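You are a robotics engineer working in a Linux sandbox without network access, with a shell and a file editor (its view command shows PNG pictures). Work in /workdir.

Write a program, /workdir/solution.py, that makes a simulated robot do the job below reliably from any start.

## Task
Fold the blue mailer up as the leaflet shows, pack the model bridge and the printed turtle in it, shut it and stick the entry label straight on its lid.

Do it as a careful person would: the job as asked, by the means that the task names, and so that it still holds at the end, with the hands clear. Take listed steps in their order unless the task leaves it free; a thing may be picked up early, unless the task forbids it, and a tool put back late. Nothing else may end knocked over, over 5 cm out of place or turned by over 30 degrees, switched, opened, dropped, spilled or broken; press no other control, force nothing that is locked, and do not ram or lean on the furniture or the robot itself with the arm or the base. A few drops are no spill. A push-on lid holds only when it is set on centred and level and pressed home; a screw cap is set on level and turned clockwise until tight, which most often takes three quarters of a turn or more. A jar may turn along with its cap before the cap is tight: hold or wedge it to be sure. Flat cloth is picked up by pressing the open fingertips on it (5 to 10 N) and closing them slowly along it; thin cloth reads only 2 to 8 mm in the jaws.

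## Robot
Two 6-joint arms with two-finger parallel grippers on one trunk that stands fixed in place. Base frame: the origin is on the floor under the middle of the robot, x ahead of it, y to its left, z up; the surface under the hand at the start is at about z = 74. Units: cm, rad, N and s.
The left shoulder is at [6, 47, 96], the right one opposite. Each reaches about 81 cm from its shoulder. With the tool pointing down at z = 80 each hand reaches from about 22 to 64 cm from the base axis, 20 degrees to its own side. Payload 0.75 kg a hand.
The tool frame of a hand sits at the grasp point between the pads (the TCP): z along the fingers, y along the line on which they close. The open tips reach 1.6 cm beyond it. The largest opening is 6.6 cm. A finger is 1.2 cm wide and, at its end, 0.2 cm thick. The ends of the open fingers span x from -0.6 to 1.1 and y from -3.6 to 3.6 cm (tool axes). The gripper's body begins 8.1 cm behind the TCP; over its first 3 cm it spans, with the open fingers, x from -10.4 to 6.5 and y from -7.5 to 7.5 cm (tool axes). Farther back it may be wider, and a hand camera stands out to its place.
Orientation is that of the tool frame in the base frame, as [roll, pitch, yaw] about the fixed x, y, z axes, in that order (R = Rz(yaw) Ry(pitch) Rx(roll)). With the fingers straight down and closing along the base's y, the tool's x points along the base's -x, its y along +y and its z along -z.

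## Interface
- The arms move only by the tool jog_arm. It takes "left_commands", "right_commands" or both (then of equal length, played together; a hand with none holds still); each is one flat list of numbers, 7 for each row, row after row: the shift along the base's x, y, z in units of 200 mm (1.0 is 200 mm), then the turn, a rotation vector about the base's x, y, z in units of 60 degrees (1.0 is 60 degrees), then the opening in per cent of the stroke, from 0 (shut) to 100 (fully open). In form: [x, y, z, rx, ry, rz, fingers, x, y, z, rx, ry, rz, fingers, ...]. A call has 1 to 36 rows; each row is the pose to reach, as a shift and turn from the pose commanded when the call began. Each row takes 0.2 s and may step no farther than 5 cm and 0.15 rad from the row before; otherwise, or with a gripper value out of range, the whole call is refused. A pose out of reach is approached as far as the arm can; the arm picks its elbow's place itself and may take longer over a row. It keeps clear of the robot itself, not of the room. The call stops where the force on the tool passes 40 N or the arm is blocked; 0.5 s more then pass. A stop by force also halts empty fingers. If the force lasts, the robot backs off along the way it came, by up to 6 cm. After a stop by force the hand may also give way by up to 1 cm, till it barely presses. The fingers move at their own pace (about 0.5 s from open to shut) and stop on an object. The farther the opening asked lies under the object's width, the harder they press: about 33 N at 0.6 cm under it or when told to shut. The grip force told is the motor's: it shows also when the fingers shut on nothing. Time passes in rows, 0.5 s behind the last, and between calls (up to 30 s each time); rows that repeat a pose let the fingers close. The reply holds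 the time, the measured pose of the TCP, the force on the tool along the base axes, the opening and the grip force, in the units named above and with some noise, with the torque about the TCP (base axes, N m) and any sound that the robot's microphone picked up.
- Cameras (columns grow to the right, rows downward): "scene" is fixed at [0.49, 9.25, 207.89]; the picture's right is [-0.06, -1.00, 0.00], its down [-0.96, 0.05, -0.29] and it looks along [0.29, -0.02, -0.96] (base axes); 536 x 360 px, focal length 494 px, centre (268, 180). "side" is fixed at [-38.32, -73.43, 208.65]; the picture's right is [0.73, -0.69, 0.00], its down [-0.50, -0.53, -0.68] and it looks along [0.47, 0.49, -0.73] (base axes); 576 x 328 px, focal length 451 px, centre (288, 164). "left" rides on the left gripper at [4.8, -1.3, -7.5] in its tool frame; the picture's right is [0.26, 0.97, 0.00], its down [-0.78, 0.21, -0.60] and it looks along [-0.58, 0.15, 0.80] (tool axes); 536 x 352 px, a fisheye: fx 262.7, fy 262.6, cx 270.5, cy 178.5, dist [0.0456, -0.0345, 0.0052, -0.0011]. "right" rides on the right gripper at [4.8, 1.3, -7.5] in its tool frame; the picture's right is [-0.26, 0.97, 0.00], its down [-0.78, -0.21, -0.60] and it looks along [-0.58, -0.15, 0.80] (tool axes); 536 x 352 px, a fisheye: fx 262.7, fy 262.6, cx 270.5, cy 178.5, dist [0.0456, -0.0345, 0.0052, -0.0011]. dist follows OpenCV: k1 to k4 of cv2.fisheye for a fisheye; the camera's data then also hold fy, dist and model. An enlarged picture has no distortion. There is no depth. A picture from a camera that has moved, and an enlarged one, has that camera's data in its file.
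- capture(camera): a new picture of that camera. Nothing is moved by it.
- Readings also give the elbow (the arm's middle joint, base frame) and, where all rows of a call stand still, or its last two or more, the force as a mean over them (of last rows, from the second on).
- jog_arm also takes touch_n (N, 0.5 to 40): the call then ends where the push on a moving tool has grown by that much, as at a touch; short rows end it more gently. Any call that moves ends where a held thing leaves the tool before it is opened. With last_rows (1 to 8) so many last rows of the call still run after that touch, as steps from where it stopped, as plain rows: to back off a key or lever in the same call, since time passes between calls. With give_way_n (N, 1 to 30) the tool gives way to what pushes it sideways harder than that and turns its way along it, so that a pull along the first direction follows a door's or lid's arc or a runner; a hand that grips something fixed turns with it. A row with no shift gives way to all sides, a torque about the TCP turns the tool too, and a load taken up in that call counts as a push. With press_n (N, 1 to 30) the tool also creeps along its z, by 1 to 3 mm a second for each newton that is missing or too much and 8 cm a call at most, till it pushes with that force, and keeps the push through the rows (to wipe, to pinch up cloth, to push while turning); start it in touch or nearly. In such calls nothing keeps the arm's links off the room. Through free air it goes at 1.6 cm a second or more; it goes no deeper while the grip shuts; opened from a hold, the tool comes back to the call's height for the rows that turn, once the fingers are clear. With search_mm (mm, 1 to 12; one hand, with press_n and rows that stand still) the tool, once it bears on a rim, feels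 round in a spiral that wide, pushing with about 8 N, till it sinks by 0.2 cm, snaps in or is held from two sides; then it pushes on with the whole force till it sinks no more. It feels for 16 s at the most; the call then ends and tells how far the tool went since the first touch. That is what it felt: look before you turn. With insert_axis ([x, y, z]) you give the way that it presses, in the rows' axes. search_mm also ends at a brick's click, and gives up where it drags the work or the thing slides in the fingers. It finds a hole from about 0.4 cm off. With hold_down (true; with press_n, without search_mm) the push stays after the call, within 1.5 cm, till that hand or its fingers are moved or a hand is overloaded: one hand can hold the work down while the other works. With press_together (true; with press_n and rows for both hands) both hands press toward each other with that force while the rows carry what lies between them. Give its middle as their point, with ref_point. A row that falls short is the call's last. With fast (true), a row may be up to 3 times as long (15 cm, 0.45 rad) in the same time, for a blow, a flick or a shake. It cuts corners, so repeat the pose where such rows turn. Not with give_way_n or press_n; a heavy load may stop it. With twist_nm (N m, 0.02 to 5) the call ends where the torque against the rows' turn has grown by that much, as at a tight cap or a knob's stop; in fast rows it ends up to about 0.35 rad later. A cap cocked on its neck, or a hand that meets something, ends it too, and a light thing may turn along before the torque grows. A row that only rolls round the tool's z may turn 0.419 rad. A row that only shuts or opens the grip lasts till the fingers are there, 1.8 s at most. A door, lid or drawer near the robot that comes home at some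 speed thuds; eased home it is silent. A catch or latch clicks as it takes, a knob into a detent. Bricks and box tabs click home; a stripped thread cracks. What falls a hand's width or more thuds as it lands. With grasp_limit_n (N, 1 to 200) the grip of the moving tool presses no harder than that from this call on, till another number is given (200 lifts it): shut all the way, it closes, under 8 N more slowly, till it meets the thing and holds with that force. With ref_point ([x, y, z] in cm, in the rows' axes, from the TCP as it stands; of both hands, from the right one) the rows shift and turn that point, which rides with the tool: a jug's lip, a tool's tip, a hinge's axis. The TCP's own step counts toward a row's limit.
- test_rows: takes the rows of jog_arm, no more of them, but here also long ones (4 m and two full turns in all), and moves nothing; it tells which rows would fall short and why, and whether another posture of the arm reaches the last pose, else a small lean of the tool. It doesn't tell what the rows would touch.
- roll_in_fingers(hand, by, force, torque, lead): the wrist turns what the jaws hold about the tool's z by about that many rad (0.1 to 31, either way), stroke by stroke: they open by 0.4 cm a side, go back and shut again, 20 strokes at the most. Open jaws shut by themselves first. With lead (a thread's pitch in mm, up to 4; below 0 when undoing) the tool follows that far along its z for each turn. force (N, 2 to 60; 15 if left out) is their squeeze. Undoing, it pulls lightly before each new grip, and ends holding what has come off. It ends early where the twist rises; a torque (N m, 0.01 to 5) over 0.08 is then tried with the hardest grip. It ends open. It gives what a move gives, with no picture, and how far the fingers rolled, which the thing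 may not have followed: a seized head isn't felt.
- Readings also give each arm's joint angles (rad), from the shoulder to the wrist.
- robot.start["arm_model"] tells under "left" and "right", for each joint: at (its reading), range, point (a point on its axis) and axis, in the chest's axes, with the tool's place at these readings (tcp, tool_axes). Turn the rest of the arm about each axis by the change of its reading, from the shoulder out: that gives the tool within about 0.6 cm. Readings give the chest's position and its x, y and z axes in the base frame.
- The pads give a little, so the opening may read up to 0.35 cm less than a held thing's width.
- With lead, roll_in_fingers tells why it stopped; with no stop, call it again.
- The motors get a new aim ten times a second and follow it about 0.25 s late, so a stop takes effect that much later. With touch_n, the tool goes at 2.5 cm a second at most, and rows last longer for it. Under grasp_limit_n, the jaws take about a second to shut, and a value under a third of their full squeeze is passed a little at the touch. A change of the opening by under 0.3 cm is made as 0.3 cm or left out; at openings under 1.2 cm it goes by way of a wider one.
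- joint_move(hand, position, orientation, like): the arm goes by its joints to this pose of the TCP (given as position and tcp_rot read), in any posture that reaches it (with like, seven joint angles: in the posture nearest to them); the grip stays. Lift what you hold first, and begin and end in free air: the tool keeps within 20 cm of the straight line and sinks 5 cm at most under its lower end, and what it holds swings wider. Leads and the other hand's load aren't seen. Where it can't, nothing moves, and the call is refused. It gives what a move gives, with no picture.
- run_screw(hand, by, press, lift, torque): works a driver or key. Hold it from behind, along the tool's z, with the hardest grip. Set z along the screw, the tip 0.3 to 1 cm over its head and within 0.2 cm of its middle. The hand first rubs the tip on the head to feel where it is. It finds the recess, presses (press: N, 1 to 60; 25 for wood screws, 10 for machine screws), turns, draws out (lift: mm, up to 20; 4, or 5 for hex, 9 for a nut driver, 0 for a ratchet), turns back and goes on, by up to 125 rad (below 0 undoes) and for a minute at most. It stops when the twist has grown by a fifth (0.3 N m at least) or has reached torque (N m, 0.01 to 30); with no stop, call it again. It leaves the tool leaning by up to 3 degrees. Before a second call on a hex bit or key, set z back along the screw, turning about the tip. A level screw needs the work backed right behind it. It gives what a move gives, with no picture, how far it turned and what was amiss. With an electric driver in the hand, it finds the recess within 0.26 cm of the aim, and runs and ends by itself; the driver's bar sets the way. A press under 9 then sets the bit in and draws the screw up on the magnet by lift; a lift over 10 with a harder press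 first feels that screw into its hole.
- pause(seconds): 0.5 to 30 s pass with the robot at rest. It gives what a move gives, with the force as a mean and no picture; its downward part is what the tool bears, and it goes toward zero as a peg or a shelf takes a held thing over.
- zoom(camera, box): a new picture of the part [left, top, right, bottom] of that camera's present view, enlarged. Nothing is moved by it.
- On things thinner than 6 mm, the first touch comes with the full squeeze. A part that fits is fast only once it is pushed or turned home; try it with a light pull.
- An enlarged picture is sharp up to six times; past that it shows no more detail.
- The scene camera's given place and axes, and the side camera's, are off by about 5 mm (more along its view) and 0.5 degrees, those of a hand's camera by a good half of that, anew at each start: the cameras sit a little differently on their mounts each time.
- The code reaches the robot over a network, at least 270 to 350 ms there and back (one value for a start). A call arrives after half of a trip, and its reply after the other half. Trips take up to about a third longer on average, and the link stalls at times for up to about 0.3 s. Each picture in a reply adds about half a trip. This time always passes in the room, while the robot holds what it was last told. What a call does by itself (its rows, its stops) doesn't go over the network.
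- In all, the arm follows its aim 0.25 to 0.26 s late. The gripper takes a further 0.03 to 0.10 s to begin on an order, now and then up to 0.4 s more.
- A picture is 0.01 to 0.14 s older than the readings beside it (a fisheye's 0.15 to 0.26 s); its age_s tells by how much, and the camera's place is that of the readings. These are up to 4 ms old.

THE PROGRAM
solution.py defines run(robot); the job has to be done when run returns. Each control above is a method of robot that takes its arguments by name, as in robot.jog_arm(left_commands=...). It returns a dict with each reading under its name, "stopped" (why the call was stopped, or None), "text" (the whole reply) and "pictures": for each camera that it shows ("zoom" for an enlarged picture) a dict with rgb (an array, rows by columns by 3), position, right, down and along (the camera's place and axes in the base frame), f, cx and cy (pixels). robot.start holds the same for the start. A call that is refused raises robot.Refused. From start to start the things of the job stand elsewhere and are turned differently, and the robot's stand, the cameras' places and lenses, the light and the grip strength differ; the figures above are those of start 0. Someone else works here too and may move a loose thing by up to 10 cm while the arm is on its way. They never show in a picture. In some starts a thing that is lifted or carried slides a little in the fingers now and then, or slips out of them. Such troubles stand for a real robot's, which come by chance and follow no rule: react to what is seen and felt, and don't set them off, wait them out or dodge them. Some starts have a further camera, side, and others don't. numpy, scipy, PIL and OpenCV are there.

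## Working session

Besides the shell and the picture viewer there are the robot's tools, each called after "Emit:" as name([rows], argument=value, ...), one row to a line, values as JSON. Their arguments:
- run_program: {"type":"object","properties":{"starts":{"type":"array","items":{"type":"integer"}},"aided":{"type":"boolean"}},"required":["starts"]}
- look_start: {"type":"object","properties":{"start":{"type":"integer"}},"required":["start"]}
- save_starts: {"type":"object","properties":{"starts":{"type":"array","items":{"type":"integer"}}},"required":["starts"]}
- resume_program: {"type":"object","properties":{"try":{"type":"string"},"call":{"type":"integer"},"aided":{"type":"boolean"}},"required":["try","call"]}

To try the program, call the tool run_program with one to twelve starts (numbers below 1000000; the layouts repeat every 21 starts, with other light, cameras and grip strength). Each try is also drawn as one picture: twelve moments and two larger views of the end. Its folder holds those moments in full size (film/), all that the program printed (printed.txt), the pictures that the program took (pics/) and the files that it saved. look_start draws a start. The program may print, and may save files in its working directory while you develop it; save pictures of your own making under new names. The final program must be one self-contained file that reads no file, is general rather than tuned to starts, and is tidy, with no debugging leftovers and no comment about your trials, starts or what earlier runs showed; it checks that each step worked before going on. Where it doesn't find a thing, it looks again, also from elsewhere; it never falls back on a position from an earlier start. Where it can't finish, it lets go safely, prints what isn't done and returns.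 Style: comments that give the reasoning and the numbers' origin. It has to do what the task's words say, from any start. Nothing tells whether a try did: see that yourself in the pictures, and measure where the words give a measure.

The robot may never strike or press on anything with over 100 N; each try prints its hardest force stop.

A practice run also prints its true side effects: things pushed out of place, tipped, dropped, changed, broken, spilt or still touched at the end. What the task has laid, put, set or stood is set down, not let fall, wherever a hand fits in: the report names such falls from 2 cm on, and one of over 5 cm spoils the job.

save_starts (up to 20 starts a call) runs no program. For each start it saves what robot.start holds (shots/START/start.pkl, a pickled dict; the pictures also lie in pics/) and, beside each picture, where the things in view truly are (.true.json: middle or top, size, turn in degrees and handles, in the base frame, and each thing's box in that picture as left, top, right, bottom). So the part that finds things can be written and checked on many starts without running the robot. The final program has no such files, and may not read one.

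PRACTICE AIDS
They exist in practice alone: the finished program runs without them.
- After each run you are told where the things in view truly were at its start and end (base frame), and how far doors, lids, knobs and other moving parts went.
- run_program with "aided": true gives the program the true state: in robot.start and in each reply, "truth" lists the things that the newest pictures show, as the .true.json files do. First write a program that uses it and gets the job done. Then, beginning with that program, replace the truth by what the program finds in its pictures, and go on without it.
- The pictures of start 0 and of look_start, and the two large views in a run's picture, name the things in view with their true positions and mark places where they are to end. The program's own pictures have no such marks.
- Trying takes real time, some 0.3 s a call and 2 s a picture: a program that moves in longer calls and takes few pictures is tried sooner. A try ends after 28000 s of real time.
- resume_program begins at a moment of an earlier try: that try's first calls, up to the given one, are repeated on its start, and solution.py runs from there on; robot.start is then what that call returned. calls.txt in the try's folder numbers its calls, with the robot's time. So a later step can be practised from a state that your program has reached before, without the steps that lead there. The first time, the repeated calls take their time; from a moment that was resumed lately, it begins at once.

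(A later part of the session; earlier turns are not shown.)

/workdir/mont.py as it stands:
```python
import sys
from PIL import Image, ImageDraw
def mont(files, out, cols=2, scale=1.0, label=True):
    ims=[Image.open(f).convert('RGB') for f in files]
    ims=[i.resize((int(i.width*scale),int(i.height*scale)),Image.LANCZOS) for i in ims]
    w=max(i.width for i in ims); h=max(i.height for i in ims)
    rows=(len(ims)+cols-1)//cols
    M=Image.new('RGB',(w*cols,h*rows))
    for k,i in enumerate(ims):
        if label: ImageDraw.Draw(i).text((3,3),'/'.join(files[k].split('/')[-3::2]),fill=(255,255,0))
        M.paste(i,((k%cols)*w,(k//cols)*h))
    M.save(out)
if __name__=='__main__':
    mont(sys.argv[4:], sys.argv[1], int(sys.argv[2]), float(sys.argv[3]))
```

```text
truly, at the start (base frame, cm): blue mailer middle [40.7, -3.6, 74.1], turned -110.0 degrees; model bridge middle [57.1, 11.9, 74.9], turned 65.0 degrees; blue mailer inside top [41.1, -3.8, 74.3], turned -110.0 degrees; printed turtle middle [36.7, 25.0, 74.8], turned 46.0 degrees; entry label middle [48.6, -34.1, 81.5], turned -99.0 degrees; blue mailer right inner wall middle [34.6, -20.5, 74.1], turned to -0.0 degrees (shut 90.0, open 0.0); blue mailer right wall top middle [35.6, -17.6, 74.1], turned to -0.0 degrees (shut 90.0, open 0.0); blue mailer right outer wall middle [36.7, -14.6, 74.1], turned to -0.0 degrees (shut 90.0, open 0.0); blue mailer right back ear middle [44.0, -16.0, 74.1], turned to 0.0 degrees (shut 90.0, open 0.0); blue mailer right front ear middle [30.2, -11.0, 74.1], turned to -0.0 degrees (shut 90.0, open 0.0); blue mailer right lid wing middle [51.3, -17.8, 74.1], turned to 0.0 degrees (shut 90.0, open 0.0); label feeder middle [53.4, -34.8, 77.7], turned -99.0 degrees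; blue mailer back wall middle [47.7, -6.2, 74.1], turned to -0.0 degrees (shut 90.0, open 0.0); blue mailer front wall middle [33.6, -1.1, 74.1], turned to 0.0 degrees (shut 90.0, open 0.0); blue mailer left front ear middle [37.3, 8.7, 74.1], turned to -0.0 degrees (shut 90.0, open 0.0); blue mailer lid middle [54.6, -8.6, 74.1], turned to -0.0 degrees (shut 90.0, open 0.0)
truly, at the end (base frame, cm): blue mailer middle [37.6, -4.3, 74.1], turned -56.0 degrees; model bridge middle [35.9, -1.8, 75.2], turned 124.0 degrees; blue mailer inside top [38.0, -4.1, 74.3], turned -56.0 degrees; printed turtle middle [39.0, -7.3, 75.1], turned -144.0 degrees; entry label middle [38.3, -5.8, 79.8], turned -57.0 degrees; label feeder middle [53.4, -34.8, 77.7], turned -99.0 degrees; blue mailer right front ear middle [40.1, -12.9, 76.9], turned to 89.4 degrees (shut 90.0, open 0.0); blue mailer right wall top middle [42.3, -11.4, 79.8], turned to 91.8 degrees (shut 90.0, open 0.0)
truly, parts that move: blue mailer right inner wall turns from 90 (shut) to 0 (open) degrees: -0 at the start, -0 to 110.8 on the way, 87.5 at the end; blue mailer right wall top turns from 90 (shut) to 0 (open) degrees: -0 at the start, -0.1 to 93.5 on the way, 91.8 at the end; blue mailer right outer wall turns from 90 (shut) to 0 (open) degrees: -0 at the start, -0 to 90.4 on the way, 89.5 at the end; blue mailer right back ear turns from 90 (shut) to 0 (open) degrees: 0 at the start, -77.2 to 158.1 on the way, 89.4 at the end; blue mailer right front ear turns from 90 (shut) to 0 (open) degrees: -0 at the start, -27 to 159.9 on the way, 89.4 at the end; blue mailer right lid wing turns from 90 (shut) to 0 (open) degrees: 0 at the start, -7.2 to 155.4 on the way, 92.6 at the end; blue mailer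 back wall turns from 90 (shut) to 0 (open) degrees: -0 at the start, -0 to 160.8 on the way, 91.2 at the end; blue mailer front wall turns from 90 (shut) to 0 (open) degrees: 0 at the start, 0 to 147.9 on the way, 89.2 at the end
The mailer is folded, packed, shut and labelled.

start 156: the program ran to its end; ended at 1359 s after 541 calls; force stops 1, the hardest at 40 N; side effects: none; picture: runs/124_start156/film.png
truly, at the start (base frame, cm): blue mailer middle [30.5, -18.1, 74.1], turned -100.0 degrees; model bridge middle [42.2, 13.6, 74.9], turned -140.0 degrees; blue mailer inside top [30.9, -18.1, 74.3], turned -100.0 degrees; printed turtle middle [24.5, 15.7, 74.8], turned -97.0 degrees; entry label middle [45.0, -37.3, 81.5], turned -105.0 degrees; blue mailer left inner wall middle [33.5, -0.3, 74.1], turned to -0.0 degrees (shut 90.0, open 0.0); blue mailer left wall top middle [33.0, -3.4, 74.1], turned to -0.0 degrees (shut 90.0, open 0.0); blue mailer left outer wall middle [32.5, -6.5, 74.1], turned to -0.0 degrees (shut 90.0, open 0.0); blue mailer right back ear middle [36.0, -29.6, 74.1], turned to 0.0 degrees (shut 90.0, open 0.0); blue mailer left front ear middle [25.0, -6.5, 74.1], turned to -0.0 degrees (shut 90.0, open 0.0); blue mailer left back ear middle [39.5, -8.9, 74.1], turned to 0.0 degrees (shut 90.0, open 0.0); blue mailer right outer wall middle [28.5, -29.6, 74.1], turned to -0.0 degrees (shut 90.0, open 0.0); blue mailer right wall top middle [28.0, -32.7, 74.1], turned to -0.0 degrees (shut 90.0, open 0.0); blue mailer right lid wing middle [43.5, -30.2, 74.1], turned to 0.0 degrees (shut 90.0, open 0.0); blue mailer back wall middle [37.9, -19.3, 74.1], turned to -0.0 degrees (shut 90.0, open 0.0);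 blue mailer right inner wall middle [27.5, -35.8, 74.1], turned to -0.0 degrees (shut 90.0, open 0.0)
truly, at the end (base frame, cm): blue mailer middle [38.2, -3.8, 74.1], turned -90.0 degrees; model bridge middle [38.2, -1.2, 75.2], turned -91.0 degrees; blue mailer inside top [38.6, -3.8, 74.3], turned -90.0 degrees; printed turtle middle [39.1, -7.4, 75.1], turned 0.0 degrees; entry label middle [37.9, -6.0, 79.8], turned -90.0 degrees; label feeder middle [49.7, -38.5, 77.7], turned -105.0 degrees; blue mailer right wall top middle [38.2, -12.3, 79.9], turned to 88.8 degrees (shut 90.0, open 0.0); blue mailer right front ear middle [35.5, -12.3, 76.9], turned to 89.4 degrees (shut 90.0, open 0.0); blue mailer right outer wall middle [38.2, -12.6, 77.0], turned to 89.5 degrees (shut 90.0, open 0.0); blue mailer right inner wall middle [38.2, -11.9, 77.1], turned to 90.5 degrees (shut 90.0, open 0.0); blue mailer right lid wing middle [38.3, -11.4, 77.6], turned to 91.1 degrees (shut 90.0, open 0.0); blue mailer right back ear middle [40.8, -12.3, 76.8], turned to 89.4 degrees (shut 90.0, open 0.0)
truly, parts that move: blue mailer left inner wall turns from 90 (shut) to 0 (open) degrees: -0 at the start, -0.5 to 133.4 on the way, 89.9 at the end; blue mailer left wall top turns from 90 (shut) to 0 (open) degrees: -0 at the start, -0.2 to 91.6 on the way, 89.4 at the end; blue mailer left outer wall turns from 90 (shut) to 0 (open) degrees: -0 at the start, -0 to 90.5 on the way, 89.5 at the end; blue mailer right back ear turns from 90 (shut) to 0 (open) degrees: 0 at the start, -76.2 to 154.3 on the way, 89.4 at the end; blue mailer left front ear turns from 90 (shut) to 0 (open) degrees: -0 at the start, -31.3 to 161.2 on the way, 89.4 at the end; blue mailer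 left back ear turns from 90 (shut) to 0 (open) degrees: 0 at the start, -77.5 to 152.9 on the way, 89.4 at the end; blue mailer right outer wall turns from 90 (shut) to 0 (open) degrees: -0 at the start, -0 to 90.5 on the way, 89.5 at the end; blue mailer right wall top turns from 90 (shut) to 0 (open) degrees: -0 at the start, -0.1 to 90.7 on the way, 88.8 at the end
The mailer is folded, packed, shut and labelled.

start 157: the program ran to its end; ended at 1260 s after 515 calls; force stops 0; side effects: none; picture: runs/124_start157/film.png
truly, at the start (base frame, cm): blue mailer middle [35.6, 1.7, 74.1], turned -108.0 degrees; model bridge middle [33.8, 29.3, 74.9], turned 72.0 degrees; blue mailer inside top [36.0, 1.6, 74.3], turned -108.0 degrees; printed turtle middle [47.7, 27.5, 74.8], turned 117.0 degrees; entry label middle [46.9, -26.0, 81.5], turned -79.0 degrees; blue mailer right front ear middle [25.4, -6.1, 74.1], turned to -0.0 degrees (shut 90.0, open 0.0); blue mailer right outer wall middle [32.1, -9.4, 74.1], turned to -0.0 degrees (shut 90.0, open 0.0); blue mailer front wall middle [28.5, 4.0, 74.1], turned to 0.0 degrees (shut 90.0, open 0.0); blue mailer right wall top middle [31.1, -12.5, 74.1], turned to -0.0 degrees (shut 90.0, open 0.0); blue mailer right inner wall middle [30.2, -15.4, 74.1], turned to -0.0 degrees (shut 90.0, open 0.0); blue mailer right back ear middle [39.4, -10.5, 74.1], turned to 0.0 degrees (shut 90.0, open 0.0); blue mailer back wall middle [42.8, -0.6, 74.1], turned to -0.0 degrees (shut 90.0, open 0.0); blue mailer left inner wall middle [41.1, 18.8, 74.1], turned to -0.0 degrees (shut 90.0, open 0.0); blue mailer left front ear middle [31.8, 13.9, 74.1], turned to -0.0 degrees (shut 90.0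, open 0.0); blue mailer left wall top middle [40.1, 15.9, 74.1], turned to -0.0 degrees (shut 90.0, open 0.0); blue mailer left outer wall middle [39.2, 12.9, 74.1], turned to -0.0 degrees (shut 90.0, open 0.0)
truly, at the end (base frame, cm): blue mailer middle [37.7, -3.1, 74.1], turned -95.0 degrees; model bridge middle [38.2, -0.1, 75.2], turned -95.0 degrees; blue mailer inside top [38.1, -3.1, 74.3], turned -95.0 degrees; printed turtle middle [37.1, -6.7, 75.1], turned 173.0 degrees; entry label middle [37.4, -5.0, 79.8], turned -95.0 degrees; label feeder middle [51.7, -25.1, 77.7], turned -79.0 degrees; blue mailer right wall top middle [36.9, -11.6, 79.8], turned to 91.3 degrees (shut 90.0, open 0.0); blue mailer right outer wall middle [36.9, -11.9, 77.0], turned to 89.5 degrees (shut 90.0, open 0.0); blue mailer right front ear middle [34.3, -11.3, 76.9], turned to 89.4 degrees (shut 90.0, open 0.0)
truly, parts that move: blue mailer right front ear turns from 90 (shut) to 0 (open) degrees: -0 at the start, -19.5 to 157.9 on the way, 89.4 at the end; blue mailer right outer wall turns from 90 (shut) to 0 (open) degrees: -0 at the start, -0 to 90.5 on the way, 89.5 at the end; blue mailer front wall turns from 90 (shut) to 0 (open) degrees: 0 at the start, 0 to 145.1 on the way, 89.1 at the end; blue mailer right wall top turns from 90 (shut) to 0 (open) degrees: -0 at the start, -0.1 to 92.5 on the way, 91.3 at the end; blue mailer right inner wall turns from 90 (shut) to 0 (open) degrees: -0 at the start, -0 to 109.1 on the way, 88 at the end; blue mailer right back ear turns from 90 (shut) to 0 (open) degrees: 0 at the start, -77.1 to 156.2 on the way, 89.4 at the end; blue mailer back wall turns from 90 (shut) to 0 (open) degrees: -0 at the start, -0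 to 160.9 on the way, 91.3 at the end; blue mailer left inner wall turns from 90 (shut) to 0 (open) degrees: -0 at the start, -0 to 109.9 on the way, 87.4 at the end
The mailer is folded, packed, shut and labelled.

start 158: the program ran to its end; ended at 1327 s after 545 calls; force stops 1, the hardest at 40 N; side effects: none; picture: runs/124_start158/film.png
truly, at the start (base frame, cm): blue mailer middle [42.2, 7.8, 74.1], turned 46.0 degrees; model bridge middle [53.2, 36.7, 74.9], turned 54.0 degrees; blue mailer inside top [42.0, 8.1, 74.3], turned 46.0 degrees; printed turtle middle [62.5, 12.3, 74.8], turned -155.0 degrees; entry label middle [47.5, -19.5, 81.5], turned -125.0 degrees; blue mailer right lid wing middle [38.3, 25.1, 74.1], turned to 0.0 degrees (shut 90.0, open 0.0); blue mailer lid middle [31.5, 18.1, 74.1], turned to -0.0 degrees (shut 90.0, open 0.0); blue mailer left inner wall middle [29.8, -5.2, 74.1], turned to 0.0 degrees (shut 90.0, open 0.0); blue mailer left wall top middle [31.9, -2.9, 74.1], turned to -0.0 degrees (shut 90.0, open 0.0); blue mailer right back ear middle [44.2, 20.5, 74.1], turned to 0.0 degrees (shut 90.0, open 0.0); blue mailer back wall middle [36.8, 13.0, 74.1], turned to -0.0 degrees (shut 90.0, open 0.0); blue mailer tuck flap middle [26.5, 22.9, 74.1], turned to -0.0 degrees (shut 90.0, open 0.0); blue mailer left outer wall middle [34.1, -0.6, 74.1], turned to -0.0 degrees (shut 90.0, open 0.0); blue mailer left back ear middle [29.7, 5.3, 74.1], turned to 0.0 degrees (shut 90.0, open 0.0); blue mailer left front ear middle [40.3, -4.9, 74.1], turned to -0.0 degrees (shut 90.0, open 0.0); blue mailer right outer wall middle [50.4, 16.2, 74.1], turned to -0.0 degrees (shut 90.0, open 0.0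)
truly, at the end (base frame, cm): blue mailer middle [40.0, -1.5, 74.1], turned -100.0 degrees; model bridge middle [40.6, 1.2, 75.2], turned -100.0 degrees; blue mailer inside top [40.4, -1.6, 74.3], turned -100.0 degrees; printed turtle middle [40.5, -5.1, 75.1], turned -12.0 degrees; entry label middle [39.7, -3.4, 79.8], turned -100.0 degrees; label feeder middle [51.4, -22.2, 77.7], turned -125.0 degrees
truly, parts that move: blue mailer right lid wing turns from 90 (shut) to 0 (open) degrees: 0 at the start, -8.9 to 155.8 on the way, 92.8 at the end; blue mailer lid turns from 90 (shut) to 0 (open) degrees: -0 at the start, -100.5 to 91.5 on the way, 91.5 at the end; blue mailer left inner wall turns from 90 (shut) to 0 (open) degrees: 0 at the start, 0 to 132 on the way, 89.4 at the end; blue mailer left wall top turns from 90 (shut) to 0 (open) degrees: -0 at the start, -0.1 to 92.2 on the way, 89.8 at the end; blue mailer right back ear turns from 90 (shut) to 0 (open) degrees: 0 at the start, -76.4 to 162.1 on the way, 89.4 at the end; blue mailer back wall turns from 90 (shut) to 0 (open) degrees: -0 at the start, -0 to 160.9 on the way, 91.3 at the end; blue mailer tuck flap turns from 90 (shut) to 0 (open) degrees: -0 at the start, -0.1 to 123.1 on the way, 88 at the end; blue mailer left outer wall turns from 90 (shut) to 0 (open) degrees: -0 at the start, -0 to 90.5 on the way, 89.5 at the end
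The mailer is folded, packed, shut and labelled.

start 159: the program ran to its end; ended at 1132 s after 474 calls; force stops 0; side effects: none; picture: runs/124_start159/film.png
truly, at the start (base frame, cm): blue mailer middle [38.9, 7.0, 74.1], turned -106.0 degrees; model bridge middle [53.2, 34.7, 74.9], turned 105.0 degrees; blue mailer inside top [39.3, 6.9, 74.3], turned -106.0 degrees; printed turtle middle [43.7, 44.1, 74.8], turned 39.0 degrees; entry label middle [61.0, -20.6, 81.5], turned -99.0 degrees; blue mailer right front ear middle [28.9, -1.0, 74.1], turned to -0.0 degrees (shut 90.0, open 0.0); blue mailer right outer wall middle [35.6, -4.2, 74.1], turned to -0.0 degrees (shut 90.0, open 0.0); blue mailer right wall top middle [34.7, -7.3, 74.1], turned to -0.0 degrees (shut 90.0, open 0.0); blue mailer front wall middle [31.7, 9.1, 74.1], turned to 0.0 degrees (shut 90.0, open 0.0); blue mailer right inner wall middle [33.9, -10.3, 74.1], turned to -0.0 degrees (shut 90.0, open 0.0); blue mailer left front ear middle [34.8, 19.1, 74.1], turned to -0.0 degrees (shut 90.0, open 0.0); blue mailer left inner wall middle [43.9, 24.3, 74.1], turned to -0.0 degrees (shut 90.0, open 0.0); blue mailer right back ear middle [43.0, -5.1, 74.1], turned to 0.0 degrees (shut 90.0, open 0.0); blue mailer left wall top middle [43.1, 21.3, 74.1], turned to -0.0 degrees (shut 90.0, open 0.0); blue mailer left outer wall middle [42.2, 18.2, 74.1], turned to -0.0 degrees (shut 90.0, open 0.0); blue mailer back wall middle [46.1, 4.9, 74.1], turned to -0.0 degrees (shut 90.0, open 0.0)
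truly, at the end (base frame, cm): blue mailer middle [37.9, -5.9, 74.1], turned -92.0 degrees; model bridge middle [38.3, -3.2, 75.2], turned -92.0 degrees; blue mailer inside top [38.3, -5.9, 74.3], turned -92.0 degrees; printed turtle middle [38.9, -9.4, 75.1], turned -3.0 degrees; entry label middle [37.6, -7.4, 79.8], turned -91.0 degrees; blue mailer right wall top middle [37.6, -14.4, 79.8], turned to 93.2 degrees (shut 90.0, open 0.0); blue mailer right front ear middle [34.9, -14.3, 76.9], turned to 89.4 degrees (shut 90.0, open 0.0); blue mailer right outer wall middle [37.6, -14.7, 77.0], turned to 89.5 degrees (shut 90.0, open 0.0); blue mailer right inner wall middle [37.6, -14.0, 77.0], turned to 86.1 degrees (shut 90.0, open 0.0); blue mailer right lid wing middle [37.8, -13.6, 77.6], turned to 90.7 degrees (shut 90.0, open 0.0); blue mailer right back ear middle [40.2, -14.5, 76.8], turned to 89.4 degrees (shut 90.0, open 0.0)
truly, parts that move: blue mailer right front ear turns from 90 (shut) to 0 (open) degrees: -0 at the start, -26.4 to 157.1 on the way, 89.4 at the end; blue mailer right outer wall turns from 90 (shut) to 0 (open) degrees: -0 at the start, -0 to 90.5 on the way, 89.5 at the end; blue mailer right wall top turns from 90 (shut) to 0 (open) degrees: -0 at the start, -0.1 to 93.2 on the way, 93.2 at the end; blue mailer front wall turns from 90 (shut) to 0 (open) degrees: 0 at the start, 0 to 147.6 on the way, 89.1 at the end; blue mailer right inner wall turns from 90 (shut) to 0 (open) degrees: -0 at the start, -0 to 110 on the way, 86.1 at the end; blue mailer left front ear turns from 90 (shut) to 0 (open) degrees: -0 at the start, -26.4 to 158.1 on the way, 89.4 at the end; blue mailer left inner wall turns from 90 (shut) to 0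 (open) degrees: -0 at the start, -0 to 110.5 on the way, 86.3 at the end; blue mailer right back ear turns from 90 (shut) to 0 (open) degrees: 0 at the start, -77.7 to 158.1 on the way, 89.4 at the end
The mailer is folded, packed, shut and labelled.
```

```bash
cd /workdir && cmp solution.py bak124/final.txt && echo same && wc -l solution.py && ls runs | grep '^124' && python3 mont.py /tmp/a.png 4 0.7 $(for d in runs/124_start*; do [ -d $d ] && ls $d/pics/*.png | tail -1; done)
```

```text
same
2349 solution.py
124_start148
124_start149
124_start150
124_start151
124_start152
124_start153
124_start154
124_start155
124_start156
124_start157
124_start158
124_start159
```

View /tmp/a.png

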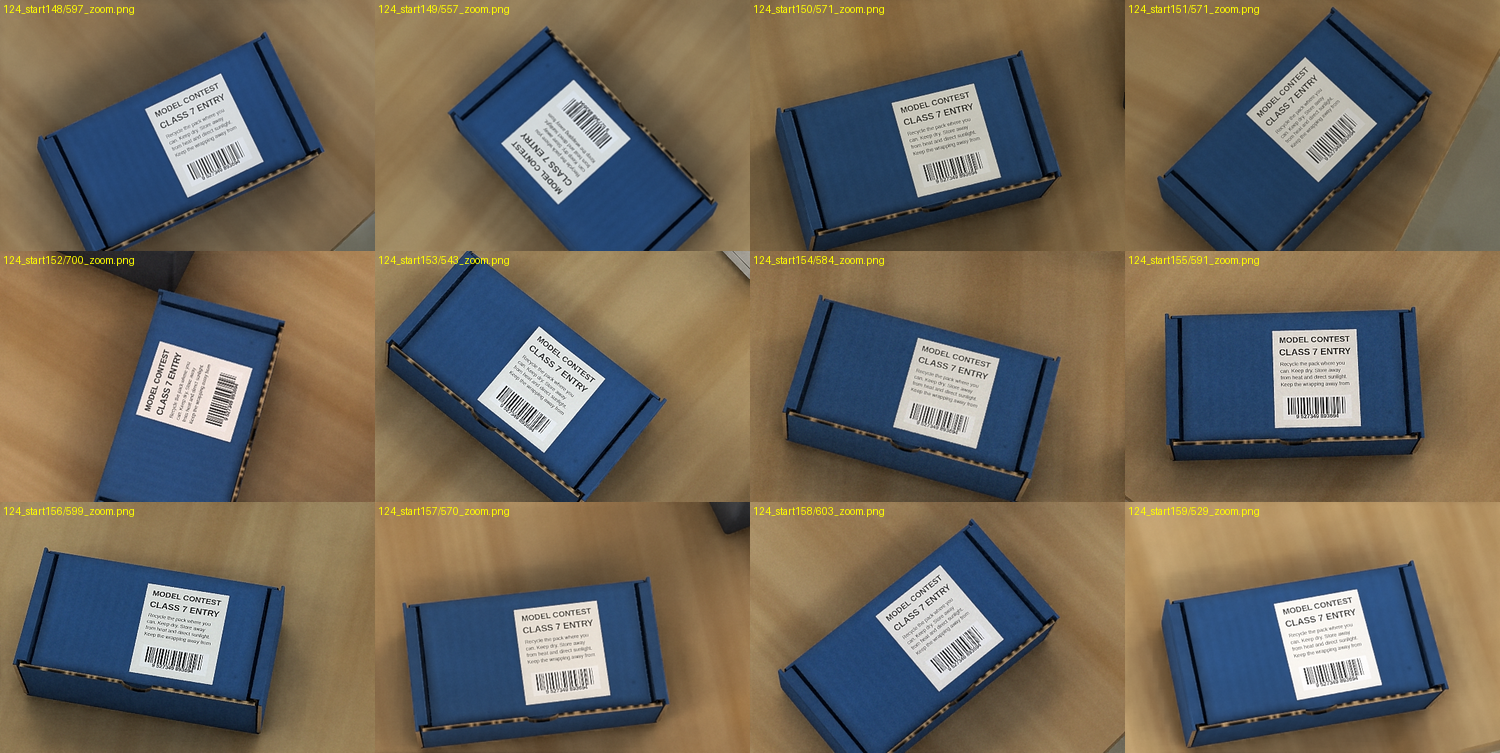

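```bash
cd /workdir && ls runs/124_start148 runs/124_start148/film; cat runs/124_start148/printed.txt
```

```text
runs/124_start148:
calls.txt
film
film.png
pics
printed.txt
solution.py

runs/124_start148/film:
00_0s.png
01_40s.png
02_84s.png
03_152s.png
04_218s.png
05_306s.png
06_430s.png
07_600s.png
08_791s.png
09_977s.png
10_1146s.png
11_1285s.png
The mailer is folded, packed, shut and labelled.
```

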